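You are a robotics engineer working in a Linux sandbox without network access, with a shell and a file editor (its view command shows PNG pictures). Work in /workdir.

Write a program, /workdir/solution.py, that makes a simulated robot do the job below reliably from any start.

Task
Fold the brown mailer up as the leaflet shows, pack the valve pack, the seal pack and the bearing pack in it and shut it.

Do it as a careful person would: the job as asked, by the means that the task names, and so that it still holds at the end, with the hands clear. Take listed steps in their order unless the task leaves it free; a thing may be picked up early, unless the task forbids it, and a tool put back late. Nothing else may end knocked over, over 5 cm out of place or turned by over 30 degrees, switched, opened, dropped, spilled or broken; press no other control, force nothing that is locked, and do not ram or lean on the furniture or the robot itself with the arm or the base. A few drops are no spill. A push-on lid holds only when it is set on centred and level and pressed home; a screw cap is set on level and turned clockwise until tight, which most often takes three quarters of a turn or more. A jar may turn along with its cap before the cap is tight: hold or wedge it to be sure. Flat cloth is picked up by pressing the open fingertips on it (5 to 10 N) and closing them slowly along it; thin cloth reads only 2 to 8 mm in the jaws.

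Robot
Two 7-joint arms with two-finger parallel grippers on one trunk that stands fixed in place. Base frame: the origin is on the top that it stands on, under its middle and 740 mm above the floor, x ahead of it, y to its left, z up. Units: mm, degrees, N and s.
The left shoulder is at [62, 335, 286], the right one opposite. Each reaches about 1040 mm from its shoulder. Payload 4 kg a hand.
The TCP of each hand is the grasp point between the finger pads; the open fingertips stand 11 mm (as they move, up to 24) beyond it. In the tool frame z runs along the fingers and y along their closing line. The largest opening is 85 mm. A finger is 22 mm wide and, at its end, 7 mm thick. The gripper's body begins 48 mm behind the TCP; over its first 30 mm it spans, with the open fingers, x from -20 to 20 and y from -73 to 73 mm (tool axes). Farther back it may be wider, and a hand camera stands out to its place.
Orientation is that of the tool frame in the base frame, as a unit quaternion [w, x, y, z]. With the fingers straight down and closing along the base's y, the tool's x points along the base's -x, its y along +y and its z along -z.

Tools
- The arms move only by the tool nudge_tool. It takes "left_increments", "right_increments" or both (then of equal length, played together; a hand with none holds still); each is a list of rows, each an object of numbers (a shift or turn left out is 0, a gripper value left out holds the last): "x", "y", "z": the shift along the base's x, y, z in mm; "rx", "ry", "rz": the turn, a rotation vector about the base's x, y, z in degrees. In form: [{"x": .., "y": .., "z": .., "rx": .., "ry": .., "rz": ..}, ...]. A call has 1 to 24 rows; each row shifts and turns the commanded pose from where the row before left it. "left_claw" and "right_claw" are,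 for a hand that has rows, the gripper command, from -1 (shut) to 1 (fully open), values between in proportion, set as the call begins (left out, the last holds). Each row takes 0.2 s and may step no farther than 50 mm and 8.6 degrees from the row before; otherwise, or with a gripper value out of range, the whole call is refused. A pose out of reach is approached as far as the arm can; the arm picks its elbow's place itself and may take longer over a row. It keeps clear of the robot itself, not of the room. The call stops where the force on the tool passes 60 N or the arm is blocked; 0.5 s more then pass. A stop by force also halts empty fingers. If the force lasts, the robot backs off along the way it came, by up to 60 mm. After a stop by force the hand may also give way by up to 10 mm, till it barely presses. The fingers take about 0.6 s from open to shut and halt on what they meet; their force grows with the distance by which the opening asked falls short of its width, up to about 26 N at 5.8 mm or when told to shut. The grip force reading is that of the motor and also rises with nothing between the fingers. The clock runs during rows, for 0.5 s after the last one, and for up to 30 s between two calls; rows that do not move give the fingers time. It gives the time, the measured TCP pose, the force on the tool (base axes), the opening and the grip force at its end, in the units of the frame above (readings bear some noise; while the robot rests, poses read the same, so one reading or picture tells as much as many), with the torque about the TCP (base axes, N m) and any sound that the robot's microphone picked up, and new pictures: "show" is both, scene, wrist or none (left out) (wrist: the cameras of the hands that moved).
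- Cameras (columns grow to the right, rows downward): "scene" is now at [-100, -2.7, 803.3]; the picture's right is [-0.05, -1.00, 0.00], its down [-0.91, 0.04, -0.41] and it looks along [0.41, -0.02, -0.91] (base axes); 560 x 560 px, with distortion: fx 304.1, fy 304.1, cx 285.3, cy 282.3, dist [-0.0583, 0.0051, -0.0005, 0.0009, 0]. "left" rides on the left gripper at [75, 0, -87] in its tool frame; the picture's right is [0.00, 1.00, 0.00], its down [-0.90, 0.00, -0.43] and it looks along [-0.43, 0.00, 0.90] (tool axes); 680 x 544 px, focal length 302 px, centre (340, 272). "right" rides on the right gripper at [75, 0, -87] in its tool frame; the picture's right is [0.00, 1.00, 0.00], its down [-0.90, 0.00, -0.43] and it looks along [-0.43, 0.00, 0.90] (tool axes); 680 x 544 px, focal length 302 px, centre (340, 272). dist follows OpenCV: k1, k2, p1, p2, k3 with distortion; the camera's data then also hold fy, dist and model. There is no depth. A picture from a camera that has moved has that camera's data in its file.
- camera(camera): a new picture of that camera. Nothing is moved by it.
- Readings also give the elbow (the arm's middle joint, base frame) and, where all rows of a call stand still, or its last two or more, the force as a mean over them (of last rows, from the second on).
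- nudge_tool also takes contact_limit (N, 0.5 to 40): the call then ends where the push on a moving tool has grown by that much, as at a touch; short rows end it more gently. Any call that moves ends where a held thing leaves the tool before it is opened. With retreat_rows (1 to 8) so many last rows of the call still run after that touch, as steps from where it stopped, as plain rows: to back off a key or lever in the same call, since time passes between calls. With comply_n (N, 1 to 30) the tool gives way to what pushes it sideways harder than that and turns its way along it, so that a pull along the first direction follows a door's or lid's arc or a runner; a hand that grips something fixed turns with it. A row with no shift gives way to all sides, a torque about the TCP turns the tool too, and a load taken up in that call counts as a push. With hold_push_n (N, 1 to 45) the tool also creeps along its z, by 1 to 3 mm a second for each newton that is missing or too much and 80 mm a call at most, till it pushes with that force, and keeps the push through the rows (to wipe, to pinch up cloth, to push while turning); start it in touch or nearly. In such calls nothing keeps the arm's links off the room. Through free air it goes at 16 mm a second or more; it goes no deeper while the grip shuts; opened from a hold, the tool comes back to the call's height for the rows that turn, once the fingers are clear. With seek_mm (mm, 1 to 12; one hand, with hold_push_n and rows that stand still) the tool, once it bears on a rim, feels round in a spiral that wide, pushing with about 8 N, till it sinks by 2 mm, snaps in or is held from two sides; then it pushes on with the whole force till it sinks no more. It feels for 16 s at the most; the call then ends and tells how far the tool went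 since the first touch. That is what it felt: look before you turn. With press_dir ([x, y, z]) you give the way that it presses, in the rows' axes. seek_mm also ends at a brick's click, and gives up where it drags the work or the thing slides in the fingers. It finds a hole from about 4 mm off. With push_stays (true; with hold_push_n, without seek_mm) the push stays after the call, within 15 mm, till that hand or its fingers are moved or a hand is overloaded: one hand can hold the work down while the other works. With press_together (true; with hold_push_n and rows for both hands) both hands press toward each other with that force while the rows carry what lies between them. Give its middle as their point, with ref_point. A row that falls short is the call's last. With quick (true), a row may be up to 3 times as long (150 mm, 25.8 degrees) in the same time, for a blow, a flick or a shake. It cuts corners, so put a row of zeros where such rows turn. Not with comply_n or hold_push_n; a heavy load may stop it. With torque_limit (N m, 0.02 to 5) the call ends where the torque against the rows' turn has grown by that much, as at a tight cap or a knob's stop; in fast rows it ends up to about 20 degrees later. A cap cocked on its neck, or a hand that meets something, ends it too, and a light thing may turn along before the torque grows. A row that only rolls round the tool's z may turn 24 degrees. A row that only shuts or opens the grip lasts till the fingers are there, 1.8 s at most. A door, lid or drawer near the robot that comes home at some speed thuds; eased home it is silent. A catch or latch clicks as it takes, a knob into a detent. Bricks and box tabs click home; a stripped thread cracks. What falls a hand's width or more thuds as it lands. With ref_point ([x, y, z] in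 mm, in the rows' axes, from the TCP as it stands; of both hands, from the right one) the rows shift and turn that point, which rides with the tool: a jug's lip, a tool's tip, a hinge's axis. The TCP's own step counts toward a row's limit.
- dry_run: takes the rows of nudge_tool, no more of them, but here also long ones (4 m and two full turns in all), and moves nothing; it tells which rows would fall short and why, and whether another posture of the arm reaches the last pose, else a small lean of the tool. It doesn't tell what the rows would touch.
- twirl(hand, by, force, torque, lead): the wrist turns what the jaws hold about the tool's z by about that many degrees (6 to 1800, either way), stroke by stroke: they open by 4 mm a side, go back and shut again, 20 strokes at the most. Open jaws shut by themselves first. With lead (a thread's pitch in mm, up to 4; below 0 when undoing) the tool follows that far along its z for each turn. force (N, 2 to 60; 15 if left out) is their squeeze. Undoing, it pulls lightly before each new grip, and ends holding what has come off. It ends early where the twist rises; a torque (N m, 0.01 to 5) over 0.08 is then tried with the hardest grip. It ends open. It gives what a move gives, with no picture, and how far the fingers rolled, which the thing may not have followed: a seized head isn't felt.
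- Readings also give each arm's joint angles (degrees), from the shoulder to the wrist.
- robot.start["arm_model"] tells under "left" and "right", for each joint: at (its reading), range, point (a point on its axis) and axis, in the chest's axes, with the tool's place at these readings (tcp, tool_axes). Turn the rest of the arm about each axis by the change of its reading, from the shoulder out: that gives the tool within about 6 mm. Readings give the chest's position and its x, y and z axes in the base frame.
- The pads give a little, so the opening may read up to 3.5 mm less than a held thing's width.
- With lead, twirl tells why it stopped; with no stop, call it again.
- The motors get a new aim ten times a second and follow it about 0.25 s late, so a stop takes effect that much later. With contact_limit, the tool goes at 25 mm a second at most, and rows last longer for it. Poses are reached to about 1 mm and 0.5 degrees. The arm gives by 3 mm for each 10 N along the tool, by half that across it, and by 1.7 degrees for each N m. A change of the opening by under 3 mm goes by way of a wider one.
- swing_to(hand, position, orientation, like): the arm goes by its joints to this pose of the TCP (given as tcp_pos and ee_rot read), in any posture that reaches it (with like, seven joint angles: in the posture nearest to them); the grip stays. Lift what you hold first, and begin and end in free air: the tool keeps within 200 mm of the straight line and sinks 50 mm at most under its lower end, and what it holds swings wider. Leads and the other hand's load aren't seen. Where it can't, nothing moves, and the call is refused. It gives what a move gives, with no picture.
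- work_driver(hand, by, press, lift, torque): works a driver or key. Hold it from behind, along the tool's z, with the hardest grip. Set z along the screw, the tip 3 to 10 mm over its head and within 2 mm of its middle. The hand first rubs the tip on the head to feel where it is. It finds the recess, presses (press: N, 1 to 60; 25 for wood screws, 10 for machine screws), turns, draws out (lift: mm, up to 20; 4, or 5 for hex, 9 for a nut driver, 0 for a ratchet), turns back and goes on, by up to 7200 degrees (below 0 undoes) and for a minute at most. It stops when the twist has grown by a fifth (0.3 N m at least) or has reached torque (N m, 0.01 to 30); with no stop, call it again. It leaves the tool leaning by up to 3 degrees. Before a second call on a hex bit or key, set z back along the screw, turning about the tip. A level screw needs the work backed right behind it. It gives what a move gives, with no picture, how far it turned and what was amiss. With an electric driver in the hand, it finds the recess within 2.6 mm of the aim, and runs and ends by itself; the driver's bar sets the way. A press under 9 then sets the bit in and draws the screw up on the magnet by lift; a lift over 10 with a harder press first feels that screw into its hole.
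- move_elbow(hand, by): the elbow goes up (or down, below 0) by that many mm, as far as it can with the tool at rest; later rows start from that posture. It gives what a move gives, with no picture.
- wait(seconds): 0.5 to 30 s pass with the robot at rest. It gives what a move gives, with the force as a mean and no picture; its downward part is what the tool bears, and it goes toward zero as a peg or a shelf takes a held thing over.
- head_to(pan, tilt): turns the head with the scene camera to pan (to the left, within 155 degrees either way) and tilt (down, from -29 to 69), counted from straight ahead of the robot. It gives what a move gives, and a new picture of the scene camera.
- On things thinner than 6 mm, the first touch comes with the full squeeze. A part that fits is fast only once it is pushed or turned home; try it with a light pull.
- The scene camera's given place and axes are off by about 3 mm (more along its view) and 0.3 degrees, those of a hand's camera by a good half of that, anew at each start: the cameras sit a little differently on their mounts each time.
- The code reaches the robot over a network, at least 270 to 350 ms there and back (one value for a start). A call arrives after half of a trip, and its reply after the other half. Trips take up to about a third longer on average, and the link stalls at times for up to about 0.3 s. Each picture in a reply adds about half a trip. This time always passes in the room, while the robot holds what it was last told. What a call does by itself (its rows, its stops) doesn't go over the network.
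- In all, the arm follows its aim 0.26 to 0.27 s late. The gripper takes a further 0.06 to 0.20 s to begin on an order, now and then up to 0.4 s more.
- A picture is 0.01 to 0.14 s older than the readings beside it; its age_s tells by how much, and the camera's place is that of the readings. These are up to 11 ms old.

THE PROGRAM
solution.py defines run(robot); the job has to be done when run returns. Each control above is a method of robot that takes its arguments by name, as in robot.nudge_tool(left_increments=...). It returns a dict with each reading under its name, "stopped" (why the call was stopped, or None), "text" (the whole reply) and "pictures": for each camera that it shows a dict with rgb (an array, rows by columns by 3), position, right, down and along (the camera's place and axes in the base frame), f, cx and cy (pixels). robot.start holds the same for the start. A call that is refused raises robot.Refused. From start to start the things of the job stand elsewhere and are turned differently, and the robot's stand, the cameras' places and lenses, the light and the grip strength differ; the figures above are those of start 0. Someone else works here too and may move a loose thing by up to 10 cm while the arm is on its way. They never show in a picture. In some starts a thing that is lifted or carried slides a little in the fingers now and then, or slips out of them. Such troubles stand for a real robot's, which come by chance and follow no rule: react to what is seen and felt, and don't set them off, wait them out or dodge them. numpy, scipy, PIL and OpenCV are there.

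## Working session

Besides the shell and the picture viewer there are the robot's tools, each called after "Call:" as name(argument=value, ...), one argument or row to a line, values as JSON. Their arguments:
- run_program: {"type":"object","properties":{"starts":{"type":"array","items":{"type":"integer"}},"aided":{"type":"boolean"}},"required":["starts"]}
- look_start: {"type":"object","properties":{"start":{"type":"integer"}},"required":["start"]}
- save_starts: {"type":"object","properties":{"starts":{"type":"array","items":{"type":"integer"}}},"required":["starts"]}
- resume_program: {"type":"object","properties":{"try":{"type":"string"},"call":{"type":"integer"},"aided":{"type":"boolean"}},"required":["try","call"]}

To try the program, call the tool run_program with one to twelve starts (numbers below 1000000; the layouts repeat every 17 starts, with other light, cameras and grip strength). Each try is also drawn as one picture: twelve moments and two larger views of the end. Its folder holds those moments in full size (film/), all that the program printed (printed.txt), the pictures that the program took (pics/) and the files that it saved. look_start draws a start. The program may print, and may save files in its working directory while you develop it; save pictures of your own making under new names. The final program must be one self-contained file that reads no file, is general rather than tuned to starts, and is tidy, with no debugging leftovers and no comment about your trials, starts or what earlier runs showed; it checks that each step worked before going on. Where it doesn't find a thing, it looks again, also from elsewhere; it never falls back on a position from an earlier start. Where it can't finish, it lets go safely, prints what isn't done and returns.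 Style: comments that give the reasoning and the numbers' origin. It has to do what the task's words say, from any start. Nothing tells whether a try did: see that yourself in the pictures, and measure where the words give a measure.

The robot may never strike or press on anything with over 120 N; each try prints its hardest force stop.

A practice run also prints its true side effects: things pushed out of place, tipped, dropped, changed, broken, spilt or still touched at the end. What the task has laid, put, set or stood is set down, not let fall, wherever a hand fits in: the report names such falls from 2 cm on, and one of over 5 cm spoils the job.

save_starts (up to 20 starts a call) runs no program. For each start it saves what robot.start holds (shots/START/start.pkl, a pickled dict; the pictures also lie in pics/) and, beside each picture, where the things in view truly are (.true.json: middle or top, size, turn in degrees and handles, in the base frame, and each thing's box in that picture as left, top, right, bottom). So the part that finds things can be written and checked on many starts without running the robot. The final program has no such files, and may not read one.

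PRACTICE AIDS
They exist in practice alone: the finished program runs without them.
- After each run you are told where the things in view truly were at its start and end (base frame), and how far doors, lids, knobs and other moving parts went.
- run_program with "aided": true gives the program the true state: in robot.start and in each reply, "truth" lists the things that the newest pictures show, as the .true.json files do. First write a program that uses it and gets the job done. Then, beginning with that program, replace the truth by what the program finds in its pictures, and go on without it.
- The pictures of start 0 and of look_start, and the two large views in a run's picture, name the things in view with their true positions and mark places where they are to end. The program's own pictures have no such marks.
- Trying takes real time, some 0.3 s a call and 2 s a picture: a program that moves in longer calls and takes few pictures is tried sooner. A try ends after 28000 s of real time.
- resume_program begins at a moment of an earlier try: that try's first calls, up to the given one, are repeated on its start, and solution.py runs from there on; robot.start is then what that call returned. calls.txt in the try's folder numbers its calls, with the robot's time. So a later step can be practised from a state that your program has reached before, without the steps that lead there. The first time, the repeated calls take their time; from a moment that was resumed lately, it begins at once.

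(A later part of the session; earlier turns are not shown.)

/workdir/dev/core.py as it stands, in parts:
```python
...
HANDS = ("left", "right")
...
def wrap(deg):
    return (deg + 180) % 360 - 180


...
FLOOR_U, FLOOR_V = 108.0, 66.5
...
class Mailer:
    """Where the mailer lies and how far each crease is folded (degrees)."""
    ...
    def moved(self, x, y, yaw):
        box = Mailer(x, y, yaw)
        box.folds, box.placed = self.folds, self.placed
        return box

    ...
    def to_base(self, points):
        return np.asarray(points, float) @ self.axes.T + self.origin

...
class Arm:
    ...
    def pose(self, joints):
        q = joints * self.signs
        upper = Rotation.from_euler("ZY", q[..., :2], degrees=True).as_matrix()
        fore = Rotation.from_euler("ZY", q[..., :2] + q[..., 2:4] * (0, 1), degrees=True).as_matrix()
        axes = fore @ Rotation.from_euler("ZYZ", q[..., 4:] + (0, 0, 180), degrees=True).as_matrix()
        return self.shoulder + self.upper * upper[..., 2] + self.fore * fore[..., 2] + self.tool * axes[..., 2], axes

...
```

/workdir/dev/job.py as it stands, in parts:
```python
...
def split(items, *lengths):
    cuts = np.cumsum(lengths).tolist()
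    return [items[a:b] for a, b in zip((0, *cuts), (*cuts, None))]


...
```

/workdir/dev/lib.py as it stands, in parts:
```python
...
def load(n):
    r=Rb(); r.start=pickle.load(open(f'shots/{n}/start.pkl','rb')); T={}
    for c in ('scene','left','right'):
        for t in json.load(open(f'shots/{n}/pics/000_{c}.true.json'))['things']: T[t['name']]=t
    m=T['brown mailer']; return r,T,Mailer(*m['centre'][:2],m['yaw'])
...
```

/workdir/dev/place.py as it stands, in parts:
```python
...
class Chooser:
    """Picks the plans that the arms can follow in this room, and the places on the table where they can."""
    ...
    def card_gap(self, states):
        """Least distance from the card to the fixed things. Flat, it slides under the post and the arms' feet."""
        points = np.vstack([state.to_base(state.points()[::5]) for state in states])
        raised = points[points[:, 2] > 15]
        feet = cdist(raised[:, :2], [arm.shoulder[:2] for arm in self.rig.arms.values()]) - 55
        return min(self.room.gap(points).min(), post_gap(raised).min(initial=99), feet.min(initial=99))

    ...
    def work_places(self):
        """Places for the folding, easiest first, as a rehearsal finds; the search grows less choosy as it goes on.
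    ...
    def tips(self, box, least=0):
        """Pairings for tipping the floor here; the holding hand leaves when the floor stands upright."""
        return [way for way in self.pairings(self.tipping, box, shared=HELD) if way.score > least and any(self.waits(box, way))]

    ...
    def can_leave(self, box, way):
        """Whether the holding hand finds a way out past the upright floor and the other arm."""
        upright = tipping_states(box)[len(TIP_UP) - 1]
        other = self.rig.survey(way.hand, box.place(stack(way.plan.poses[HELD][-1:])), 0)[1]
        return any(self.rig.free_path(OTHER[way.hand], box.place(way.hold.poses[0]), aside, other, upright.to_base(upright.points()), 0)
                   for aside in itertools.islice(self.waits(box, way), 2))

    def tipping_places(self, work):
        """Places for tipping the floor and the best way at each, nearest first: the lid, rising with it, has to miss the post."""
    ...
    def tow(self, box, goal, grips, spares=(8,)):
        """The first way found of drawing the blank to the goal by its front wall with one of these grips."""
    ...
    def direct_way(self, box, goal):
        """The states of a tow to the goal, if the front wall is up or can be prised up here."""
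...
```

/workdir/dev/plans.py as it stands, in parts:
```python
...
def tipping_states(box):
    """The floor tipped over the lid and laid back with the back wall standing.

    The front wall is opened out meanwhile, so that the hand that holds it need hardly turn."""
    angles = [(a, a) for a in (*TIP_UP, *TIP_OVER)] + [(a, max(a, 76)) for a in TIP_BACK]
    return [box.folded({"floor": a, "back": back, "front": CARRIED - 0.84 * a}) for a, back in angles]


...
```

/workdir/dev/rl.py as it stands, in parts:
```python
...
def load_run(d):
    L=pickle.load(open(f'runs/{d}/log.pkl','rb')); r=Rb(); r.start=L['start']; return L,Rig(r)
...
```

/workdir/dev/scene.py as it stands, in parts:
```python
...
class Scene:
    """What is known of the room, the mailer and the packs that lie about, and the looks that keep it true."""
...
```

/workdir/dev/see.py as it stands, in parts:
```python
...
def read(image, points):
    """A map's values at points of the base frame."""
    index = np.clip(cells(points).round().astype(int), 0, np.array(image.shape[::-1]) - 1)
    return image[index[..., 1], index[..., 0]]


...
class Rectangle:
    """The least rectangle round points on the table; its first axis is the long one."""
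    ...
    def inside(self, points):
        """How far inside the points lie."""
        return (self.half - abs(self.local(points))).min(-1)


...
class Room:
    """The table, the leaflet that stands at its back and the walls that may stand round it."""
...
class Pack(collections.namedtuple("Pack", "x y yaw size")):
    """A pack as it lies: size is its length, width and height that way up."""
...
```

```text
truly, parts that move: brown mailer left lid wing turns from 90 (shut) to 0 (open) degrees: 0 at the start, -1.2 to 161.9 on the way, 96.4 at the end; brown mailer left back ear turns from 90 (shut) to 0 (open) degrees: 0 at the start, 0 to 147.1 on the way, 89.5 at the end; brown mailer lid turns from 90 (shut) to 0 (open) degrees: -0 at the start, -12.4 to 96.2 on the way, 96.1 at the end; brown mailer tuck flap turns from 90 (shut) to 0 (open) degrees: -0 at the start, -1.2 to 106 on the way, 82.9 at the end; brown mailer back wall turns from 90 (shut) to 0 (open) degrees: -0 at the start, -0.1 to 137.8 on the way, 85.9 at the end; brown mailer left outer wall turns from 90 (shut) to 0 (open) degrees: 0 at the start, 0 to 94.1 on the way, 89.6 at the end; brown mailer left wall top turns from 90 (shut) to 0 (open) degrees: 0 at the start, -1.5 to 90.2 on the way, 88.8 at the end; brown mailer left inner wall turns from 90 (shut) to 0 (open) degrees: 0 at the start, 0 to 136.4 on the way, 90.5 at the end
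carry_seal_berths carry_bearing_berths fold_wing_1 fold_wing_-1 bend_tuck_folding push_lid shut stand_back [467 930s] cpu 114

start 115: the program ran to its end; ended at 697 s after 401 calls; force stops 0; side effects: none; picture: runs/061_start115/film.png
truly, at the start (base frame, mm): brown mailer middle [244.0, 449.0, 2.0], turned -147.0 degrees; valve pack middle [528.0, 603.0, 10.0], turned -179.0 degrees; brown mailer inside top [246.0, 446.0, 3.0], turned -147.0 degrees; seal pack middle [533.0, 455.0, 9.0], turned 157.0 degrees; bearing pack middle [167.0, 127.0, 9.0], turned -71.0 degrees; leaflet middle [591.0, 112.0, 133.0], turned -123.0 degrees; brown mailer tuck flap middle [399.0, 208.0, 2.0], turned to -0.0 degrees (shut 90.0, open 0.0); brown mailer left inner wall middle [420.0, 562.0, 2.0], turned to 0.0 degrees (shut 90.0, open 0.0); brown mailer left wall top middle [391.0, 544.0, 2.0], turned to 0.0 degrees (shut 90.0, open 0.0); brown mailer left outer wall middle [361.0, 525.0, 2.0], turned to 0.0 degrees (shut 90.0, open 0.0); brown mailer right lid wing middle [248.0, 219.0, 2.0], turned to 0.0 degrees (shut 90.0, open 0.0); brown mailer left back ear middle [409.0, 441.0, 2.0], turned to 0.0 degrees (shut 90.0, open 0.0); brown mailer left front ear middle [305.0, 604.0, 2.0], turned to -0.0 degrees (shut 90.0, open 0.0); brown mailer lid middle [349.0, 286.0, 2.0], turned to -0.0 degrees (shut 90.0, open 0.0); brown mailer left lid wing middle [451.0, 350.0, 2.0], turned to 0.0 degrees (shut 90.0, open 0.0); brown mailer back wall middle [297.0, 367.0, 2.0], turned to -0.0 degrees (shut 90.0, open 0.0)
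truly, at the end (base frame, mm): brown mailer middle [349.0, 237.0, 2.0], turned 59.0 degrees; valve pack middle [572.0, 621.0, 10.0], turned -151.0 degrees; brown mailer inside top [346.0, 239.0, 3.0], turned 59.0 degrees; seal pack middle [635.0, 524.0, 9.0], turned -161.0 degrees; bearing pack middle [92.0, 110.0, 9.0], turned -94.0 degrees; brown mailer right inner wall middle [434.0, 377.0, 76.0], turned to 48.5 degrees (shut 90.0, open 0.0); brown mailer right front ear middle [449.0, 308.0, 39.0], turned to 75.0 degrees (shut 90.0, open 0.0); brown mailer front wall middle [414.0, 197.0, 31.0], turned to 72.2 degrees (shut 90.0, open 0.0); leaflet middle [591.0, 112.0, 133.0], turned -123.0 degrees; brown mailer right wall top middle [432.0, 374.0, 43.0], turned to 0.6 degrees (shut 90.0, open 0.0); brown mailer lid middle [234.0, 306.0, 110.0], turned to -0.5 degrees (shut 90.0, open 0.0); brown mailer right back ear middle [358.0, 362.0, 43.0], turned to 76.0 degrees (shut 90.0, open 0.0); brown mailer right lid wing middle [295.0, 410.0, 111.0], turned to 0.1 degrees (shut 90.0, open 0.0); brown mailer right outer wall middle [418.0, 350.0, 21.0], turned to 38.9 degrees (shut 90.0, open 0.0); brown mailer tuck flap middle [191.0, 332.0, 188.0], turned to -0.0 degrees (shut 90.0, open 0.0); brown mailer left inner wall middle [259.0, 88.0, 69.0], turned to 42.5 degrees (shut 90.0, open 0.0)
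truly, parts that move: brown mailer tuck flap turns from 90 (shut) to 0 (open) degrees: -0 at the start, -0 to -0 on the way, -0 at the end; brown mailer left inner wall turns from 90 (shut) to 0 (open) degrees: 0 at the start, 0 to 89.8 on the way, 42.5 at the end; brown mailer left wall top turns from 90 (shut) to 0 (open) degrees: 0 at the start, 0 to 15.9 on the way, 4.5 at the end; brown mailer left outer wall turns from 90 (shut) to 0 (open) degrees: 0 at the start, -0.1 to 95.5 on the way, 31.4 at the end; brown mailer right lid wing turns from 90 (shut) to 0 (open) degrees: 0 at the start, 0 to 0.1 on the way, 0.1 at the end; brown mailer left back ear turns from 90 (shut) to 0 (open) degrees: 0 at the start, 0 to 98.8 on the way, 46.5 at the end; brown mailer left front ear turns from 90 (shut) to 0 (open) degrees: -0 at the start, -4.6 to 145.6 on the way, 59.8 at the end; brown mailer lid turns from 90 (shut) to 0 (open) degrees: -0 at the start, -0.5 to 4.2 on the way, -0.5 at the end
Stopped: an inner wall does not stay in its slots. Not done: roll the inner walls into their slots; pack the three packs; fold the lid's wings and tuck flap; shut the lid.
drag roll_1 !!(the other hand has lost its hold)@370 roll_1 !!(the long walls were not drawn upright)@381 roll_1 !!(the other hand has lost its hold)@396 stand_back [401 697s] cpu 118

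start 116: the program ran to its end; ended at 871 s after 451 calls; force stops 0; side effects: none; picture: runs/061_start116/film.png
truly, at the start (base frame, mm): brown mailer middle [245.0, -114.0, 2.0], turned 55.0 degrees; valve pack middle [237.0, -383.0, 10.0], turned 180.0 degrees; brown mailer inside top [241.0, -112.0, 3.0], turned 55.0 degrees; seal pack middle [339.0, -372.0, 9.0], turned -25.0 degrees; bearing pack middle [117.0, 215.0, 9.0], turned 73.0 degrees; brown mailer right front ear middle [402.0, -60.0, 2.0], turned to -0.0 degrees (shut 90.0, open 0.0); brown mailer right inner wall middle [366.0, 56.0, 2.0], turned to 0.0 degrees (shut 90.0, open 0.0); brown mailer right wall top middle [346.0, 28.0, 2.0], turned to 0.0 degrees (shut 90.0, open 0.0); brown mailer right outer wall middle [326.0, 0.0, 2.0], turned to 0.0 degrees (shut 90.0, open 0.0); brown mailer front wall middle [324.0, -171.0, 2.0], turned to 0.0 degrees (shut 90.0, open 0.0); brown mailer left front ear middle [245.0, -280.0, 2.0], turned to -0.0 degrees (shut 90.0, open 0.0); brown mailer right back ear middle [244.0, 52.0, 2.0], turned to 0.0 degrees (shut 90.0, open 0.0)
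truly, at the end (base frame, mm): brown mailer middle [338.0, 5.0, 2.0], turned 90.0 degrees; brown mailer right wall top middle [337.0, 110.0, 65.0], turned to 88.4 degrees (shut 90.0, open 0.0); brown mailer left wall top middle [339.0, -100.0, 65.0], turned to 89.3 degrees (shut 90.0, open 0.0); brown mailer right front ear middle [373.0, 110.0, 31.0], turned to 89.6 degrees (shut 90.0, open 0.0); brown mailer left front ear middle [375.0, -100.0, 31.0], turned to 89.6 degrees (shut 90.0, open 0.0); brown mailer right outer wall middle [337.0, 113.0, 33.0], turned to 89.6 degrees (shut 90.0, open 0.0); brown mailer right inner wall middle [337.0, 106.0, 34.0], turned to 91.0 degrees (shut 90.0, open 0.0); brown mailer left outer wall middle [339.0, -104.0, 33.0], turned to 89.6 degrees (shut 90.0, open 0.0); brown mailer left inner wall middle [339.0, -97.0, 34.0], turned to 90.0 degrees (shut 90.0, open 0.0); brown mailer right back ear middle [298.0, 110.0, 34.0], turned to 89.5 degrees (shut 90.0, open 0.0); brown mailer lid middle [332.0, 5.0, 62.0], turned to 96.3 degrees (shut 90.0, open 0.0); brown mailer front wall middle [404.0, 5.0, 33.0], turned to 90.8 degrees (shut 90.0, open 0.0); brown mailer tuck flap middle [399.0, 5.0, 32.0], turned to 82.8 degrees (shut 90.0, open 0.0); brown mailer back wall middle [269.0, 4.0, 33.0], turned to 85.7 degrees (shut 90.0, open 0.0)
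truly, parts that move: brown mailer right front ear turns from 90 (shut) to 0 (open) degrees: -0 at the start, -1.8 to 144.5 on the way, 89.6 at the end; brown mailer right inner wall turns from 90 (shut) to 0 (open) degrees: 0 at the start, 0 to 139.3 on the way, 91 at the end; brown mailer right wall top turns from 90 (shut) to 0 (open) degrees: 0 at the start, -1.5 to 89.9 on the way, 88.4 at the end; brown mailer right outer wall turns from 90 (shut) to 0 (open) degrees: 0 at the start, -1.5 to 94.9 on the way, 89.6 at the end; brown mailer front wall turns from 90 (shut) to 0 (open) degrees: 0 at the start, -38.7 to 135.3 on the way, 90.8 at the end; brown mailer left front ear turns from 90 (shut) to 0 (open) degrees: -0 at the start, -1.8 to 144.6 on the way, 89.6 at the end; brown mailer right back ear turns from 90 (shut) to 0 (open) degrees: 0 at the start, -0.7 to 149.4 on the way, 89.5 at the end; brown mailer left outer wall turns from 90 (shut) to 0 (open) degrees: 0 at the start, -1.5 to 96.3 on the way, 89.6 at the end
carry_seal_berths carry_bearing_berths fold_wing_1 fold_wing_-1 bend_tuck_folding push_lid shut stand_back [451 871s] cpu 101

start 118: the program ran to its end; ended at 943 s after 499 calls; force stops 0; side effects: none; picture: runs/061_start118/film.png
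truly, at the start (base frame, mm): brown mailer middle [249.0, -282.0, 2.0], turned 110.0 degrees; valve pack middle [200.0, -694.0, 10.0], turned 46.0 degrees; brown mailer inside top [245.0, -284.0, 3.0], turned 110.0 degrees; seal pack middle [29.0, -637.0, 9.0], turned 75.0 degrees; bearing pack middle [257.0, 51.0, 9.0], turned 77.0 degrees; brown mailer right front ear middle [293.0, -122.0, 2.0], turned to -0.0 degrees (shut 90.0, open 0.0); brown mailer left inner wall middle [322.0, -478.0, 2.0], turned to 0.0 degrees (shut 90.0, open 0.0); brown mailer right inner wall middle [176.0, -86.0, 2.0], turned to 0.0 degrees (shut 90.0, open 0.0); brown mailer right wall top middle [188.0, -118.0, 2.0], turned to 0.0 degrees (shut 90.0, open 0.0); brown mailer right outer wall middle [200.0, -151.0, 2.0], turned to 0.0 degrees (shut 90.0, open 0.0); brown mailer front wall middle [341.0, -248.0, 2.0], turned to 0.0 degrees (shut 90.0, open 0.0); brown mailer left wall top middle [310.0, -446.0, 2.0], turned to 0.0 degrees (shut 90.0, open 0.0); brown mailer left outer wall middle [298.0, -414.0, 2.0], turned to 0.0 degrees (shut 90.0, open 0.0); brown mailer left front ear middle [386.0, -375.0, 2.0], turned to -0.0 degrees (shut 90.0, open 0.0); brown mailer left back ear middle [205.0, -442.0, 2.0], turned to 0.0 degrees (shut 90.0, open 0.0); brown mailer right back ear middle [111.0, -189.0, 2.0], turned to 0.0 degrees (shut 90.0, open 0.0)
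truly, at the end (base frame, mm): brown mailer middle [340.0, -2.0, 2.0], turned 90.0 degrees; brown mailer left wall top middle [341.0, -107.0, 65.0], turned to 80.3 degrees (shut 90.0, open 0.0); brown mailer right wall top middle [340.0, 103.0, 65.0], turned to 88.5 degrees (shut 90.0, open 0.0); brown mailer left front ear middle [377.0, -107.0, 31.0], turned to 89.6 degrees (shut 90.0, open 0.0); brown mailer right front ear middle [376.0, 103.0, 31.0], turned to 89.6 degrees (shut 90.0, open 0.0); brown mailer left outer wall middle [341.0, -110.0, 33.0], turned to 89.6 degrees (shut 90.0, open 0.0); brown mailer left inner wall middle [341.0, -103.0, 35.0], turned to 99.0 degrees (shut 90.0, open 0.0); brown mailer left lid wing middle [338.0, -96.0, 39.0], turned to 97.1 degrees (shut 90.0, open 0.0); brown mailer right outer wall middle [340.0, 107.0, 33.0], turned to 89.6 degrees (shut 90.0, open 0.0); brown mailer right lid wing middle [337.0, 93.0, 39.0], turned to 95.7 degrees (shut 90.0, open 0.0); brown mailer right inner wall middle [340.0, 99.0, 34.0], turned to 90.8 degrees (shut 90.0, open 0.0); brown mailer lid middle [337.0, -2.0, 62.0], turned to 93.7 degrees (shut 90.0, open 0.0); brown mailer front wall middle [407.0, -1.0, 33.0], turned to 90.7 degrees (shut 90.0, open 0.0); brown mailer tuck flap middle [403.0, -2.0, 32.0], turned to 85.6 degrees (shut 90.0, open 0.0); brown mailer back wall middle [273.0, -2.0, 33.0], turned to 88.3 degrees (shut 90.0, open 0.0)
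truly, parts that move: brown mailer right front ear turns from 90 (shut) to 0 (open) degrees: -0 at the start, -3.7 to 135.3 on the way, 89.6 at the end; brown mailer left inner wall turns from 90 (shut) to 0 (open) degrees: 0 at the start, 0 to 140.1 on the way, 99 at the end; brown mailer right inner wall turns from 90 (shut) to 0 (open) degrees: 0 at the start, 0 to 138.8 on the way, 90.8 at the end; brown mailer right wall top turns from 90 (shut) to 0 (open) degrees: 0 at the start, -1.3 to 90 on the way, 88.5 at the end; brown mailer right outer wall turns from 90 (shut) to 0 (open) degrees: 0 at the start, -2.1 to 94.8 on the way, 89.6 at the end; brown mailer front wall turns from 90 (shut) to 0 (open) degrees: 0 at the start, -38.8 to 136.4 on the way, 90.7 at the end; brown mailer left wall top turns from 90 (shut) to 0 (open) degrees: 0 at the start, -1.6 to 81.3 on the way, 80.3 at the end; brown mailer left outer wall turns from 90 (shut) to 0 (open) degrees: 0 at the start, -2.2 to 97.1 on the way, 89.6 at the end
carry_seal_berths carry_bearing_berths fold_wing_1 fold_wing_-1 bend_tuck_folding push_lid shut stand_back [499 943s] cpu 103
```

```bash
cd /workdir; grep '!!' runs/061_*/log.txt | cut -c1-200; cat runs/061_start108/log.txt | cut -c1-200; sed -n '/^class Room/,/def gap/p' dev/see.py; python3 - <<'E'
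import pickle,glob,numpy as np
np.set_printoptions(precision=2,suppress=True)
for d in sorted(glob.glob('/workdir/runs/0[56]*_start*')):
    if int(d.split('start')[1])%17==6:
        try: S=pickle.load(open(d+'/scene.pkl','rb'))
        except Exception: continue
        print(d[-14:],S['table'],S['room']['walls'],S['room']['leaflets'],S['box'])
E
```

```text
runs/061_start102/log.txt:  !! flipped [208 411s] right [  0.8  45.9 -42.1 132.8 -71.8  -9.7 -46.4]
runs/061_start105/log.txt:  !! Slip the inner wall has caught on something [301 591s]
runs/061_start107/log.txt:  !! Slip the inner wall has caught on something [336 662s]
runs/061_start111/log.txt:  !! Slip the mailer lies elsewhere [244 474s]
runs/061_start115/log.txt:  !! Slip stopped in row 6 (right hand): the arm was blocked (upper arm on something outside); the commanded pose is now the measured one [184 375s]
runs/061_start115/log.txt:  !! Slip the arms find no way to work together [270 507s]
runs/061_start115/log.txt:  !! easier [345 240  58] cpu 1
runs/061_start115/log.txt:  !! Slip the long walls were not drawn upright [325 591s]
runs/061_start115/log.txt:  !! Slip the long walls were not drawn upright [344 618s]
runs/061_start115/log.txt:  !! Slip the other hand has lost its hold [370 656s]
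runs/061_start115/log.txt:  !! Slip the long walls were not drawn upright [381 670s]
runs/061_start115/log.txt:  !! Slip the other hand has lost its hold [396 688s]
runs/061_start118/log.txt:  !! Slip the fingers missed the card [66 162s]
runs/061_start118/log.txt:  !! Slip the fingers missed the card [76 176s]
runs/061_start118/log.txt:  !! Slip the fingers missed the card [86 190s]
runs/061_start118/log.txt:  !! Slip the fingers missed the card [96 204s]
    [7 26s] l[-388.  310.  279.] F[-0.8 -0.8  0.2] w85.4 r[ 90. 324. 280.] F[0.2 0.4 0.1] w85.2
  valve pack [ 91. 210.  97.] (85, 40, 20) true None
  seal pack [376.  52.  -9.] (60, 45, 17) true None
  bearing pack [ 252. -431.   33.] (75, 35, 17) true None
stand_back [10 27s]
    [11 60s] l[-389.  310.  279.] F[-0.6 -0.8 -0.1] w85.4 r[ 91. 326. 279.] F[-0.6 -0.  -0.1] w85.2
class Room:
    """The table, the leaflet that stands at its back and the walls that may stand round it."""

    def __init__(self, views, table, box):
        self.table = table
        other = mapped(views, lambda view: ~view.table & ~view.robot & (view.light > 200))
        other = other > mapped(views, lambda view: view.table & ~view.hidden) + 0.5
        other = opened(other & (table.inside(MAP) > 8) & ~grown(painted(box.faces()), 3), 7)
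        # Glare can bleach the table too, but only the leaflet has brown drawings on it.
        brown = mapped(views, lambda view: view.card & ~view.robot) > 0.5
        patches = [patch for patch in blobs(other, 5000) if read(brown, patch).sum() * CELL ** 2 > 500]
        hulls = [cv2.convexHull(np.vstack(patches).astype(np.float32))[:, 0]] if patches else []
        self.open = (table.inside(MAP) > 0) & ~grown(painted(hulls), 3)
        self.back = table.axes[:, 1] * np.sign(table.local(hulls[0].mean(0) if hulls else 2 * table.middle - box.origin[:2])[1])
        ends = [s * table.axes[:, 0] for s in (1, -1)]
        self.walls = [(self.back, table.half[1] + 20), *((end, table.half[0] + wall_beyond(views, table, self.back, end)) for end in ends)]
        self.leaflets = []
        for hull in hulls:
            # It stands on the long side of its patch that faces the table's front. It is 420 mm wide, hidden or not,
            # and the shadow under it takes some 10 mm off the patch.
            corners = cv2.approxPolyDP(hull, 9, True)[:, 0]
            sides = [(a, b) for a, b in zip(corners, np.roll(corners, -1, 0)) if ((a + b) / 2 - hull.mean(0)) @ self.back < 0]
            a, b = max(sides, key=lambda side: abs(np.subtract(*side) @ table.axes[:, 0]) - abs(np.subtract(*side) @ self.back))
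            rear = unit((b - a) @ [[0, 1], [-1, 0]])
            rear *= np.sign(rear @ self.back)
            self.leaflets.append(((a + b) / 2 - 10 * rear, rear, 210 + abs(420 - np.linalg.norm(b - a)) / 2))

    def gap(self, points):Traceback (most recent call last):
  File "<stdin>", line 7, in <module>
KeyError: 'walls'
```

```bash
cd /workdir; awk '/^fold_ear be\+/,0' runs/061_start115/log.txt | grep -v "^    elbow" | awk '/^prise i-/{p=1} p||!/^    /' | cut -c1-200
```

```text
fold_ear be+ [143 304s]
  way[145 310s] 25 left lean(26,-22,+u)@[163. 109.  33.] hold lean(-0,-0,+v)@[-45. -10.   4.]
  look[148 312s] (343,240,66) shift 1 edges 200 stray 0.015 n2 cpu 0.9 front=76 be+=0
  look[154 320s] (343,240,66) shift 0 edges 188 stray 0.015 n2 cpu 0.5 
  look[159 327s] (343,241,66) shift 1 edges 233 stray 0.016 n2 cpu 0.6 back=70 be+=78~4
fold_ear fe+ [159 327s]
  way[160 332s] 41 left lean(12,-0,+u)@[164. -99.  31.] hold lean(-0,-0,+v)@[-45. -10.   4.]
  look[163 334s] (344,240,66) shift 1 edges 288 stray 0.017 n2 cpu 0.7 fe+=-0
  look[168 341s] (344,240,66) shift 0 edges 297 stray 0.016 n2 cpu 0.7 fe+=78~4
fold_ear be- [168 341s]
  way[173 360s] 21 right lean(-26,-22,+u)@[-163.  109.   35.] hold lean(12,-0,+u)@[ 70. -10.   6.]
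  look[176 361s] (342,238,66) shift 3 edges 211 stray 0.013 n2 cpu 0.7 be-=0
  look[183 371s] (342,238,66) shift 0 edges 198 stray 0.013 n2 cpu 0.5 
  !! Slip stopped in row 6 (right hand): the arm was blocked (upper arm on something outside); the commanded pose is now the measured one [184 375s]
  look[187 376s] (345,238,67) shift 5 edges 459 stray 0.035 n2 cpu 0.7 be-=79~3
fold_ear fe- [187 376s]
  way[190 390s] 26 right lean(-12,-0,+v)@[-164.  -99.   31.] hold lean(12,-0,+u)@[ 45. -10.   6.]
  look[193 392s] (356,254,69) shift 23 edges 502 stray 0.023 n2 cpu 0.7 fe-=-1
  way[194 397s] 27 right lean(-12,-0,+v)@[-164. -100.   30.] hold lean(12,-0,+u)@[ 45. -10.   6.]
  look[197 399s] (356,254,69) shift 0 edges 523 stray 0.020 n2 cpu 0.4 
  look[203 406s] (356,254,69) shift 0 edges 506 stray 0.019 n2 cpu 0.5 
  look[208 413s] (356,254,69) shift 0 edges 536 stray 0.018 n2 cpu 0.4 fe-=78~4
prise i+ [208 413s]
  way[210 419s] 28 left lean(-0,-0,+u)@[257.   0.  13.] hold lean(-0,-0,+v)@[-45. -10.   4.]
  look[213 420s] (356,254,69) shift 0 edges 506 stray 0.023 n2 cpu 0.4 
  look[219 428s] (356,255,69) shift 0 edges 491 stray 0.024 n2 cpu 0.3 front=73
  look[228 442s] (356,255,69) shift 0 edges 508 stray 0.023 n2 cpu 0.7 i+=49
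bend outer_lifting 1 [228 442s]
  way[232 455s] 18 left lean(32,-15,-v)@[218. -13.  66.] hold lean(-12,-0,-v)@[-45.  20.   6.]
  look[235 456s] (356,254,69) shift 1 edges 591 stray 0.021 n2 cpu 0.6 i+=49
  look[241 463s] (357,254,69) shift 1 edges 585 stray 0.022 n2 cpu 0.5 
  look[249 476s] (357,255,69) shift 1 edges 499 stray 0.019 n2 cpu 0.8 o+=45 i+=52
prise i- [249 476s]
    [250 480s] r[-55.  21.   3.] F[ 1.6 -0.5  3.6] w0.4
    [251 480s] r[-57.  21.  14.] F[ 0.8 -0.9 -0.4] w0.4
    [252 485s] r[-257.   -0.   12.] F[-0.3  0.2 -0.3] w0.4 l[ 45. -10.  17.] F[ 0.7  0.1 -1. ] w0.0
  way[252 485s] 24 right lean(-0,-0,+u)@[-257.    0.   13.] hold lean(-0,-12,-v)@[ 45. -10.   6.]
  look[255 486s] (355,251,69) shift 5 edges 480 stray 0.017 n2 cpu 0.8 o+=46~3 i+=52~4
    [256 489s] l[ 45. -10.   6.] F[-0.6 -0.  -0.4] w0.0
    [257 490s] l[ 45. -10.   4.] F[-0.2  5.4 33.1] w0.0
    [258 492s] l[ 45. -10.   4.] F[-2.1  0.6 33.2] w0.0
  look[261 494s] (355,250,69) shift 1 edges 463 stray 0.017 n2 cpu 0.5 i+=52~4
    [262 497s] l[ 46. -11.   4.] F[ 7.9  1.1 33. ] w0.0
    [263 498s] r[-255.   -0.   -0.] F[-0.3  0.2  1.1] w0.4
    [264 500s] r[-250.   -0.    0.] F[-12.6   0.3   8.1] w0.4
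    [265 501s] r[-250.   -0.    0.] F[-19.6  -0.9  10. ] w0.4
    [266 505s] r[-169.   -0.   57.] F[-8.8  0.1  6.3] w0.4
    [267 506s] r[-187.    1.   84.] F[-0.  -0.4  0.1] w0.4
  look[270 507s] (354,250,69) shift 1 edges 400 stray 0.020 n2 cpu 0.6 i+=49~4 i-=47
bend outer_lifting -1 [270 507s]
  approach failed: the arms find no way to work together 7 87 []
  !! Slip the arms find no way to work together [270 507s]
  look[273 511s] (354,250,69) shift 0 edges 393 stray 0.020 n2 cpu 0.8 front=70 o+=49~3 i+=47~3 i-=47
  !! easier [345 240  58] cpu 1
    [274 514s] l[42. -9. 12.] F[-0.1  0.1 -1.5] w0.0
    [275 518s] l[-14. -81.  98.] F[-0.3  0.1 -0.1] w30.0 r[-297. -127.  266.] F[0.4 1.1 0. ] w0.4
    [277 521s] l[-30. -92.  78.] F[0.4 0.7 0.1] w30.0
  look[280 522s] (352,251,70) shift 2 edges 550 stray 0.024 n2 cpu 0.7 i+=45~3
    [281 526s] l[-30. -77.  30.] F[-0.1 -0.1 -0.2] w30.0
    [282 527s] l[-30. -77.  30.] F[-0.1  0.2 -0.5] w3.1
drag [282 527s]
    [283 529s] l[-30. -76.  29.] F[-0.7  0.2  0.6] w2.7
    [284 530s] l[-30. -92.  74.] F[-0.7 -0.1  0.8] w38.0
  look[287 531s] (345,240,58) shift 1 edges 344 stray 0.028 n2 cpu 0.4 
bend outer_lifting -1 [287 531s]
    [288 537s] r[-218.  -26.   64.] F[-0.7 -0.3 -1.2] w52.0 l[46. 19. 18.] F[ 0.4 -0.  -0.5] w0.0
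  way[288 537s] 15 right lean(-32,-30,-v)@[-216.  -25.   62.] hold lean(12,-0,-v)@[45. 20.  6.]
  look[291 539s] (343,240,58) shift 1 edges 268 stray 0.016 n2 cpu 0.3 
    [292 541s] l[45. 21.  5.] F[ 0.1 -0.3 -0.6] w0.0
    [293 543s] l[45. 20.  2.] F[-1.5  3.3 34.6] w0.0
  look[296 544s] (343,240,58) shift 0 edges 268 stray 0.014 n2 cpu 0.5 
    [297 547s] r[-194.   -3.   28.] F[ 0.5 -0.5  0.5] w52.0
    [298 548s] r[-192.   -1.   25.] F[0.8 0.5 0.2] w3.2
    [299 553s] r[-90.  -1.  96.] F[-4.9 -1.1 -8.6] w2.8
    [300 555s] r[-143.   -1.   84.] F[ 5.3 -1.7 -6.9] w3.2
    [301 556s] r[-133.  -24.  123.] F[ 0.6  0.3 -1. ] w38.0
  look[304 558s] (343,240,58) shift 0 edges 157 stray 0.014 n2 cpu 0.6 back=65 o-=43 i-=50
roll 1 [304 558s]
    [305 560s] l[45. 20. 13.] F[-0.4 -0.  -0.5] w0.0
    [306 565s] l[192.  -7.  62.] F[0.5 0.5 0.4] w44.4 r[-118.    3.   82.] F[ 0.1 -0.4  0.9] w83.6
  way[306 565s] 27 left lean(45,-8,-v)@[191.  -8.  61.] hold lean(-0,-0,+u)@[-102.    0.   48.]
  look[309 567s] (343,239,58) shift 2 edges 321 stray 0.020 n2 cpu 1.2 back=57 o+=45 i+=50 o-=44 i-=49
    [310 570s] l[195.  -8.  58.] F[-0.1  0.5 -0.1] w44.4 r[-117.    8.   84.] F[ 1.  -1.   0.1] w83.6
  way[310 570s] 30 left lean(45,-8,-v)@[194.  -8.  57.] hold lean(-0,-0,+u)@[-102.    0.   48.]
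  look[313 571s] (343,239,58) shift 0 edges 316 stray 0.020 n2 cpu 0.8 o+=45 i+=51
    [314 574s] r[-119.    8.   67.] F[-0.2  0.3  2.9] w83.6
    [315 576s] r[-113.    5.   63.] F[-0.7  1.5  3.4] w67.5
    [316 578s] r[-107.    2.   56.] F[0.1 0.6 3.1] w45.5
    [317 579s] r[-103.    0.   50.] F[-1.9  0.6  3. ] w32.7
    [318 581s] r[-101.   -1.   48.] F[-1.8 -0.1  7.7] w33.3
  look[321 582s] (347,238,59) shift 7 edges 389 stray 0.022 n4 cpu 1.7 front=94 back=57 o+=41 fe-=100~4 be-=99~4
    [322 586s] r[-108.    3.   44.] F[0.1 1.1 2.8] w46.6
    [323 588s] r[-114.    6.   50.] F[ 0.3 -0.2  0. ] w67.6
    [324 590s] r[-120.    8.   53.] F[ 0.6 -0.   0.1] w85.0
    [325 591s] r[-120.    9.   72.] F[0.1 0.2 0.2] w85.0
  !! Slip the long walls were not drawn upright [325 591s]
  look[328 592s] (353,225,65) shift 26 edges 394 stray 0.017 n3 cpu 2.5 front=71 back=55 fe+=77~4 be+=78~4 o+=41 t+=-1~5 i+=51~5 fe-=77~3 be-=79~4 o-=37
roll 1 [328 592s]
    [329 597s] l[202.  -9.  54.] F[-0.5  0.3 -0.4] w44.4 r[-121.   10.   68.] F[-0.5 -0.6 -0.7] w85.0
  way[329 597s] 30 left lean(45,-8,-v)@[199.  -8.  52.] hold lean(-0,-0,+u)@[-102.    0.   48.]
  look[332 598s] (352,225,65) shift 1 edges 284 stray 0.019 n2 cpu 1.3 front=71 back=55 o+=41 t+=-1~8 i+=51~8
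    [333 602s] r[-118.    9.   66.] F[0.  0.4 0.9] w85.0
    [334 603s] r[-112.    6.   63.] F[-0.1  0.3 -0.1] w69.2
    [335 605s] r[-105.    3.   57.] F[0.4 0.8 2.6] w46.6
    [336 606s] r[-101.    1.   52.] F[0.2 1.5 4.7] w33.8
    [337 608s] r[-100.   -0.   48.] F[ 0.2 -0.9  7.4] w34.9
  look[340 609s] (354,225,66) shift 4 edges 334 stray 0.019 n4 cpu 1.8 front=92 back=57 o+=40 t+=-1~7 i+=51~7 fe-=100~4 be-=100~4 o-=31 i-=45
    [341 614s] r[-108.    4.   43.] F[-0.1  1.3  2.9] w48.0
    [342 615s] r[-114.    6.   50.] F[0.3 0.6 2. ] w68.9
    [343 616s] r[-120.    9.   52.] F[ 0.7 -0.7  1.7] w85.0
    [344 618s] r[-121.    9.   70.] F[-0.2  1.1 -0.3] w85.0
  !! Slip the long walls were not drawn upright [344 618s]
  look[347 619s] (360,218,73) shift 24 edges 372 stray 0.017 n2 cpu 2.0 front=77 back=53 fe+=76~3 be+=78~4 o+=40 t+=-2~5 i+=52~5 fe-=74~3 be-=79~4
    [348 627s] l[ 29. -85.  80.] F[ 0.1  0.3 -0.6] w29.5 r[-277.  -92.  264.] F[-0.2 -0.4  0.4] w85.0
  look[351 628s] (361,219,73) shift 1 edges 387 stray 0.026 n2 cpu 1.5 front=76 back=53 o+=40 t+=-1~11 i+=53~10 i-=48
    [352 632s] l[ 31. -73.  31.] F[ 0.7 -0.5 -0.4] w29.5
    [353 633s] l[ 31. -73.  31.] F[-0.1 -0.9  1. ] w2.9
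drag [353 633s]
    [354 635s] l[ 30. -73.  31.] F[-0.7 -0.9  2.2] w2.9
    [355 636s] l[ 32. -84.  76.] F[-0.6 -0.9 -0.3] w38.1
  look[358 637s] (344,240,58) shift 1 edges 393 stray 0.027 n2 cpu 0.7 t+=-2~11 i+=53~10
roll 1 [358 637s]
    [359 644s] l[202.  -6.  51.] F[-1.  -0.4 -0.1] w44.0 r[-120.   13.   83.] F[0.  0.1 0.4] w85.0
  way[359 644s] 28 left lean(45,-8,-v)@[200.  -8.  51.] hold lean(-0,-0,+u)@[-102.    1.   48.]
  look[362 645s] (344,240,58) shift 1 edges 333 stray 0.019 n2 cpu 0.7 o+=40 t+=-2~8 i+=52~8
    [363 648s] r[-120.   12.   65.] F[ 0.3 -0.4 -0.7] w85.0
    [364 650s] r[-114.    8.   63.] F[-0.6  0.1  0.1] w65.9
    [365 651s] r[-107.    3.   57.] F[-0.6  0.4  3.1] w45.5
    [366 653s] r[-103.   -1.   48.] F[-0.3 -0.2 -0.4] w33.2
    [367 655s] r[-103.   -1.   25.] F[ 0.2 -0.2 -0.5] w32.7
  look[370 656s] (345,240,58) shift 2 edges 369 stray 0.023 n2 cpu 1.0 back=57 o+=39 t+=-3~6 i+=53~6 i-=42
  !! Slip the other hand has lost its hold [370 656s]
  look[373 659s] (348,239,59) shift 4 edges 320 stray 0.022 n2 cpu 0.7 t+=-3~6 i+=53~6 i-=40
roll 1 [373 659s]
    [374 662s] l[205.  -8.  51.] F[0.3 0.2 0.1] w44.0
  way[374 662s] 42 left lean(45,-8,-v)@[202.  -8.  48.] hold lean(-0,-0,+u)@[-102.    0.   48.]
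  look[377 663s] (348,238,59) shift 1 edges 313 stray 0.018 n2 cpu 0.7 front=82 o+=38 t+=-2~7 i+=51~7
    [378 667s] r[-107.    4.   44.] F[ 0.6 -0.7  0.2] w44.6
    [379 668s] r[-114.    8.   51.] F[-0.2 -0.5 -0.6] w66.1
    [380 669s] r[-120.   12.   55.] F[0.5 0.8 0. ] w84.7
    [381 670s] r[-121.   12.   73.] F[ 0.6 -0.7  0. ] w84.7
  !! Slip the long walls were not drawn upright [381 670s]
  look[384 672s] (347,236,59) shift 3 edges 301 stray 0.018 n2 cpu 2.1 front=72 back=58 fe+=76~4 be+=78~4 o+=39 t+=-4~7 i+=53~7 fe-=72~4 be-=79~4
roll 1 [384 672s]
    [385 676s] l[204.  -8.  51.] F[0.  0.4 0.4] w44.0 r[-121.    9.   69.] F[-0.5 -0.5  0.8] w84.7
  way[385 676s] 30 left lean(45,-8,-v)@[203.  -8.  48.] hold lean(-0,-0,+u)@[-102.    0.   48.]
  look[388 677s] (347,236,58) shift 0 edges 327 stray 0.018 n2 cpu 1.2 front=73 back=58 o+=39 t+=-5~7 i+=54~7
    [389 680s] r[-120.    8.   66.] F[ 0.6 -0.2  0.1] w84.7
    [390 682s] r[-114.    5.   62.] F[ 0.4  1.1 -0.2] w66.8
    [391 684s] r[-107.    2.   56.] F[-0.2  0.1 -0.6] w44.8
    [392 685s] r[-103.    0.   49.] F[-0.4  0.7  1.2] w32.6
    [393 687s] r[-102.    1.   26.] F[ 0.1 -0.8  0. ] w32.6
  look[396 688s] (348,236,59) shift 1 edges 296 stray 0.018 n2 cpu 0.8 o+=39 t+=-5~7 i+=56~7
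  !! Slip the other hand has lost its hold [396 688s]
  look[399 691s] (348,236,59) shift 0 edges 296 stray 0.016 n2 cpu 0.6 t+=-6~7 i+=56~7
stand_back [399 691s]
    [400 694s] r[-102.    2.   24.] F[-0.2  0.8 -0.2] w32.6
    [401 697s] l[ 56. -84. 268.] F[-0.1 -0.9  0. ] w44.0 r[-255. -175.  267.] F[-1.1 -0.7  0.1] w32.6
```

```bash
cd /workdir; python3 - <<'E'
import pickle,glob,numpy as np
np.set_printoptions(precision=2,suppress=True)
for d in sorted(glob.glob('/workdir/runs/0[56]*_start*')):
    if int(d.split('start')[1])%17 in (6,):
        try: S=pickle.load(open(d+'/scene.pkl','rb')); print(d[-14:],S['table']['middle'],S['table']['half'],S['table']['axes'][0],[(w,round(f)) for w,f in S['room']['walls']],S['room']['leaflets'],np.round(S['box']))
        except Exception as e: continue
E
sed -n '/^def ear_folding/,/^def /p' dev/plans.py; sed -n '/^def ear_holds/,/^def /p' dev/plans.py; sed -n '/^def rolling/,/^def /p' dev/plans.py; sed -n '/^def wall_beyond/,/^class /p' dev/see.py; sed -n '/^def find_table/,/^def /p' dev/see.py; ls runs/061_start108/pics
```

```text
ns/055_start74 [ 331.72 -148.05] [705.73 400.55] [-0.01 -1.  ] [(array([1.  , 0.01]), 421), (array([-0.01,  1.  ]), 791), (array([ 0.01, -1.  ]), 876)] [(array([472. , -84.1]), array([1.  , 0.01]), np.float32(227.98958))] [ 129. -138.  268.]
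ns/058_start91 [ 336. -152.] [704. 404.] [ 0. -1.] [(array([ 1., -0.]), 424), (array([0., 1.]), 789), (array([-0., -1.]), 874)] [(array([474.  , -84.21]), array([1.  , 0.02]), np.float32(227.95834))] [ 129. -138.  268.]
s/061_start108 [ 325.6  -148.17] [699.54 395.57] [-0.01 -1.  ] [(array([1.  , 0.01]), 416), (array([-0.01,  1.  ]), 790), (array([ 0.01, -1.  ]), 870)] [(array([470.  , -94.22]), array([1.  , 0.02]), np.float32(237.95605))] [ 127. -139.  268.]
def ear_folding(box, ear):
    """The sweep also pushes the ear's wall a little farther up."""
    wall = PANELS[ear][0]
    holding = side_holds(ear[1], [box.folded({ear: a}) for a in (120, 150)])
    return Step(ear_sweeps(box, *ear), holding, {ear: 78, wall: max(box.folds[wall], min(box.folds[wall] + 4, 76))})


ROLL_LEFT = 18


def outer_lifting(box, s):
def ear_holds(box, s):
    """Both long walls drawn upright and the box held down, by two fingertips on the top edges of this side's ears.

    The ears stand 5 mm too high for the roll while the walls lean out, and
    friction locks them there. They are also carried inward, so that the press
    falls inside the floor's edge and the box cannot tip; past 100 degrees they would slip
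    back under the fingers. The roll may shove the box 4 mm this way, so the fingers stand that far outside."""
    goal = {"front": 93, "back": 93, ("front ear", s): 100, ("back ear", s): 100}
    plans = []
    for out, camera in itertools.product((0, -10, 10), (U, -U)):
        poses, jaws = [], []
        for share, press in ((0, -13), (0, 5), (0.35, 5), (0.7, 5), (0.95, 5)):
            state = box.folded({n: box.folds[n] + share * (a - box.folds[n]) for n, a in goal.items()})
            front, back = (state.on((n, s), (s * 151, k * 120, HINGE_W)) for n, k in (("front ear", -1), ("back ear", 1)))
            jaws.append(min(back[1] - front[1] - PAD_T, 85))
            tips = (front + back) / 2 + (abs(front - back)[2] / 2 - press) * W + 4 * s * U
            poses.append(put(tips, lean(s * out, 0, camera), reach(jaws[-1]) * W))
        if clears(poses[:1], jaws[0], [box.points(without=[("front ear", s), ("back ear", s)])], 0):
            plans.append(Plan(poses, jaws[0], abs(out) / 6, jaws=jaws, newtons=11, folds=goal))
    return plans


ROLL_JAWS = (44.0, 30.0, 18.0, 9.3)
# Shares of the way at which an inner wall is bent in, and then half the angle between it and the outer wall.
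BENDING, CLOSING = (0, 0.25, 0.5, 0.7, 0.87), (45, 38, 32, 27, 24, 22)


def rolls(box, s):
def rolling(box, s):
    """The first side that is rolled locks both long walls upright; till then the other hand keeps them so."""
    if not box.rolled():
        holding = ear_holds(box, -s)
    else:
        holding = side_holds(s, [box.folded(side_folds(s, 90, a)) for a in (90, 135)])
    locked = UPRIGHT | {ear: 90 for ear in EARS if ear[1] == s} | side_folds(s, 90, 180)
    return Step(rolls(box.folded({"back": 92}), s), holding, locked)


def wing_folding(box, s):
def wall_beyond(views, table, back, end):
    """How far beyond this end of the table a wall stands, by where the floor, 740 mm down, meets its darker skirting.

    Where none shows, 170 mm are left for other furniture."""
    out, ahead = np.arange(-20, 181, 5), np.arange(450, 1500, 25)
    places = table.middle + (table.half[0] + out[:, None, None]) * end - ahead[:, None] * back
    points, light, count = np.dstack([places, np.full(places.shape[:2], -740)]), 0, 0
    for view in views:
        sight = view.place + (points - view.place) * view.place[2] / (view.place[2] + 740)
        seen = (view.sample(~view.robot, view.project(points)) > 0.99) & (table.inside(sight) < -30) & (view.local(points)[..., 2] > 0)
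        light, count = light + seen * view.sample(view.light, view.project(points)), count + seen
    light = np.ma.masked_where(count == 0, light / np.maximum(count, 1))
    # Shadows fade in gradually; the skirting has half the light of the floor 40 mm before it.
    ratio = np.ma.median(light[8:] / light[:-8], 1).filled(1)
    return float(out[8 + ratio.argmin()] - 10 if ratio.min() < 0.8 else 170)


class Room:
def find_table(views):
    """The table is green. So is a shadow on the wall to a camera with that cast, but not half as much."""
    seen = mapped(views, lambda view: ~view.robot)
    green = mapped(views, lambda view: view.green * ~view.robot) / np.maximum(seen, 0.5)
    table = mapped(views, lambda view: view.table & ~view.robot) > 0.5
    if not (table & (green > 0.11)).any():
        return None
    own, others = np.median(green[table & (green > 0.11)]), np.percentile(green[(seen > 0.5) & (green < 0.11)], 70)
    patches = blobs(opened(table & (green > others + 0.4 * (own - others)), 4), 15000)
    return Rectangle(np.vstack(patches)) if patches else None


def wall_beyond(views, table, back, end):
000_left.json
000_left.png
000_right.json
000_right.png
000_scene.json
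000_scene.png
002_scene.json
002_scene.png
003_scene.json
003_scene.png
004_scene.json
004_scene.png
005_scene.json
005_scene.png
006_scene.json
006_scene.png
009_scene.json
009_scene.png
010_left.json
010_left.png
011_right.json
011_right.png
```

```bash
cd /workdir; cat > dev/q43.py <<'E'
exec(open('/workdir/dev/rl.py').read())
def load_scene(d):
    L,rig=load_run(d); S=pickle.load(open(f'runs/{d}/scene.pkl','rb')); sc=Scene(rig); rig.reply=S['reply']; rig.aim={h:rig.pose(h) for h in HANDS}
    sc.room=Room.__new__(Room); vars(sc.room).update(S['room']); sc.room.table=Rectangle.__new__(Rectangle); vars(sc.room.table).update(S['table']); rig.obstacles.append(sc.room.gap)
    sc.box=Mailer(*S['box']); sc.packs={n:Pack(*p[:4]) for n,p in S['packs'].items()}
    return rig,sc,Chooser(rig,sc.room)
if __name__=='__main__' and len(sys.argv)>1:
  for d in sys.argv[1:]:
    rig,sc,ch=load_scene(d); t=time.time()
    W_=ch.work_places(); print(d,[(w.x,w.y,w.yaw) for w in W_],round(time.time()-t))
    for w in W_[:2]:
        t=time.time(); tips=list(itertools.islice(ch.tipping_places(w),25)); print([(round(b.x),round(b.y),round(b.yaw),round(y.score),ch.can_leave(b,y)) for b,y in tips[:8]],len(tips),round(time.time()-t))
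E
cat dev/lib2.py | head -20; cat dev/mkreh.py | head -30; python3 dev/q43.py 061_start108 & python3 dev/q43.py 058_start91; wait; head -3 runs/058_start91/log.txt; grep places runs/05[58]_start{74,91}/log.txt
```

```text
import os; os.environ['PARTS']=os.environ.get('PARTS','core rig see scene plans place')
exec(open('/workdir/dev/lib.py').read())
def scene_data(n):
    f=glob.glob(f'data/scene{n}.pkl')
    return pickle.load(open(f[0],'rb'))
def load_scene(n,rig=None):
    d=scene_data(n); r,T,M=load(n); r.start|=d['reply']; rig=rig or Rig(r); sc=Scene(rig)
    sc.room=Room.__new__(Room); vars(sc.room).update(d['room']); sc.room.table=Rectangle.__new__(Rectangle); vars(sc.room.table).update(d['table'])
    sc.box=Mailer(*d['box']); sc.packs={k:Pack(*p[:4]) for k,p in d['packs'].items()}; rig.obstacles.append(sc.room.gap)
    return sc
def reh():
    return [(Mailer(0,0,0,f),Step([Plan(*p) for p in s[0]],[Plan(*p) for p in s[1]],g)) for f,s,g in pickle.load(open('data/reh.pkl','rb'))]
def picture(sc,boxes=(),name=None):
    im=np.full(MAP.shape[:2]+(3,),255,np.uint8); im[sc.room.table.inside(MAP)>0]=(170,220,170); im[sc.room.gap(np.dstack([MAP,np.full(MAP.shape[:2],0)]))<0]=(90,90,255)
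    im[sc.room.gap(np.dstack([MAP,np.full(MAP.shape[:2],300)]))<0]=(200,200,200)
    for k,b in enumerate([sc.box,*boxes]):
        for f in b.faces()[::2]: cv2.polylines(im,[cells(f).round().astype(np.int32)],True,[(150,80,0),(255,0,0),(0,0,0),(255,0,255)][min(k,3)])
    for p in sc.packs.values(): im[painted([cv2.convexHull(p.corners()[:,:2].astype(np.float32))[:,0]])>0]=(255,150,0)
    for p in ((10,0),(60,333),(60,-333)): cv2.circle(im,tuple(cells(np.array(p)).astype(int).tolist()),12,(0,0,0),-1)
    return im[110:460,90:570][::-1,::-1].copy()
exec(open('/workdir/dev/lib2.py').read())
t=time.time(); R=[(b.folds,([tuple(p) for p in s.plans],[tuple(p) for p in s.holds]),s.folds) for b,s in rehearsal()]
pickle.dump(R,open('data/reh.pkl','wb')); print([(len(r[1][0]),len(r[1][1])) for r in R],time.time()-t)
058_start91 [(305, 0, 90), (325, 40, 78), (325, 0, 78), (325, 0, 90)] 18
[] 0 3
[(398, 168, 63, 0, True)] 1 4
061_start108 [(305, 40, 78), (305, 0, 90), (325, 0, 78)] 20
[] 0 3
[] 0 2
    [7 25s] l[-390.  307.  279.] F[ 0.3 -0.6  0.6] w84.9 r[ 90. 323. 279.] F[-0.2  0.5  0.6] w85.4
  valve pack [ 92. 211.  97.] (85, 40, 20) true None
  seal pack [377.  53. -10.] (60, 45, 17) true None
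runs/055_start74/log.txt:places [ 129. -138.  268.] [325  40  78] [398. 168.  63.] cpu 39
runs/055_start74/log.txt:carry valve pack spare_places [9 21s]
runs/055_start74/log.txt:carry seal pack spare_places [26 84s]
runs/058_start91/log.txt:places [ 129. -138.  268.] [325  40  78] [398. 168.  63.] cpu 29
runs/058_start91/log.txt:carry valve pack spare_places [10 26s]
runs/058_start91/log.txt:carry seal pack spare_places [26 85s]
```

```bash
cd /workdir; cat > dev/q44.py <<'E'
sys_argv=__import__('sys').argv; d=sys_argv[1]; del sys_argv[1:]
exec(open('/workdir/dev/q43.py').read())
rig,sc,ch=load_scene(d); work=Mailer(305,0,90); states=tipping_states(work)[-7:]
t=time.time(); n=0; R=[]
for x,y,yaw in itertools.product(range(150,640,30),range(-700,601,40),range(-180,180,15)):
    box=Mailer(x,y,yaw)
    if ch.room.table.inside(box.to_base([(-FLOOR_U, 50, 0), (FLOOR_U, 50, 0)])).min() <= 10: continue
    way=[s.moved(x,y,yaw) for s in states]
    if ch.card_gap(way[1:2])<=10 or ch.card_gap(way)<=10: continue
    n+=1
    if abs(wrap(yaw-90))>80 and (x%60 or y%80): continue
    if tips:=ch.tips(box): R.append((round(tips[0].score),x,y,yaw,round(ch.card_gap(way))))
print(n,len(R),time.time()-t)
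for r in sorted(R)[::-1][:14]:
    box=Mailer(*r[1:4]); print(r,bool(ch.tow(states[-1].moved(*r[1:4]),work,ch.grips)),ch.can_leave(box,ch.tips(box)[0]),bool(ch.direct_way(sc.box,box)))
E
OMP_NUM_THREADS=1 timeout 550 python3 dev/q44.py 061_start108
```

```text
1489 43 15.086816549301147
(21, 480, 380, 135, 16) False True False
(21, 450, 380, 135, 20) False True False
(21, 420, 420, 150, 34) False True False
(21, 420, 380, 150, 12) False True False
(21, 390, 420, 150, 45) False True False
(21, 390, 380, 150, 38) False True False
(21, 390, 340, 150, 16) False True False
(21, 360, 380, 165, 13) False True False
(21, 360, 380, 150, 29) False True False
(21, 360, 340, 150, 20) False True False
(19, 420, 380, 135, 21) False True False
(19, 330, 340, 150, 17) False True False
(18, 450, 420, 135, 18) False True False
(18, 420, 420, 135, 18) True True False
```

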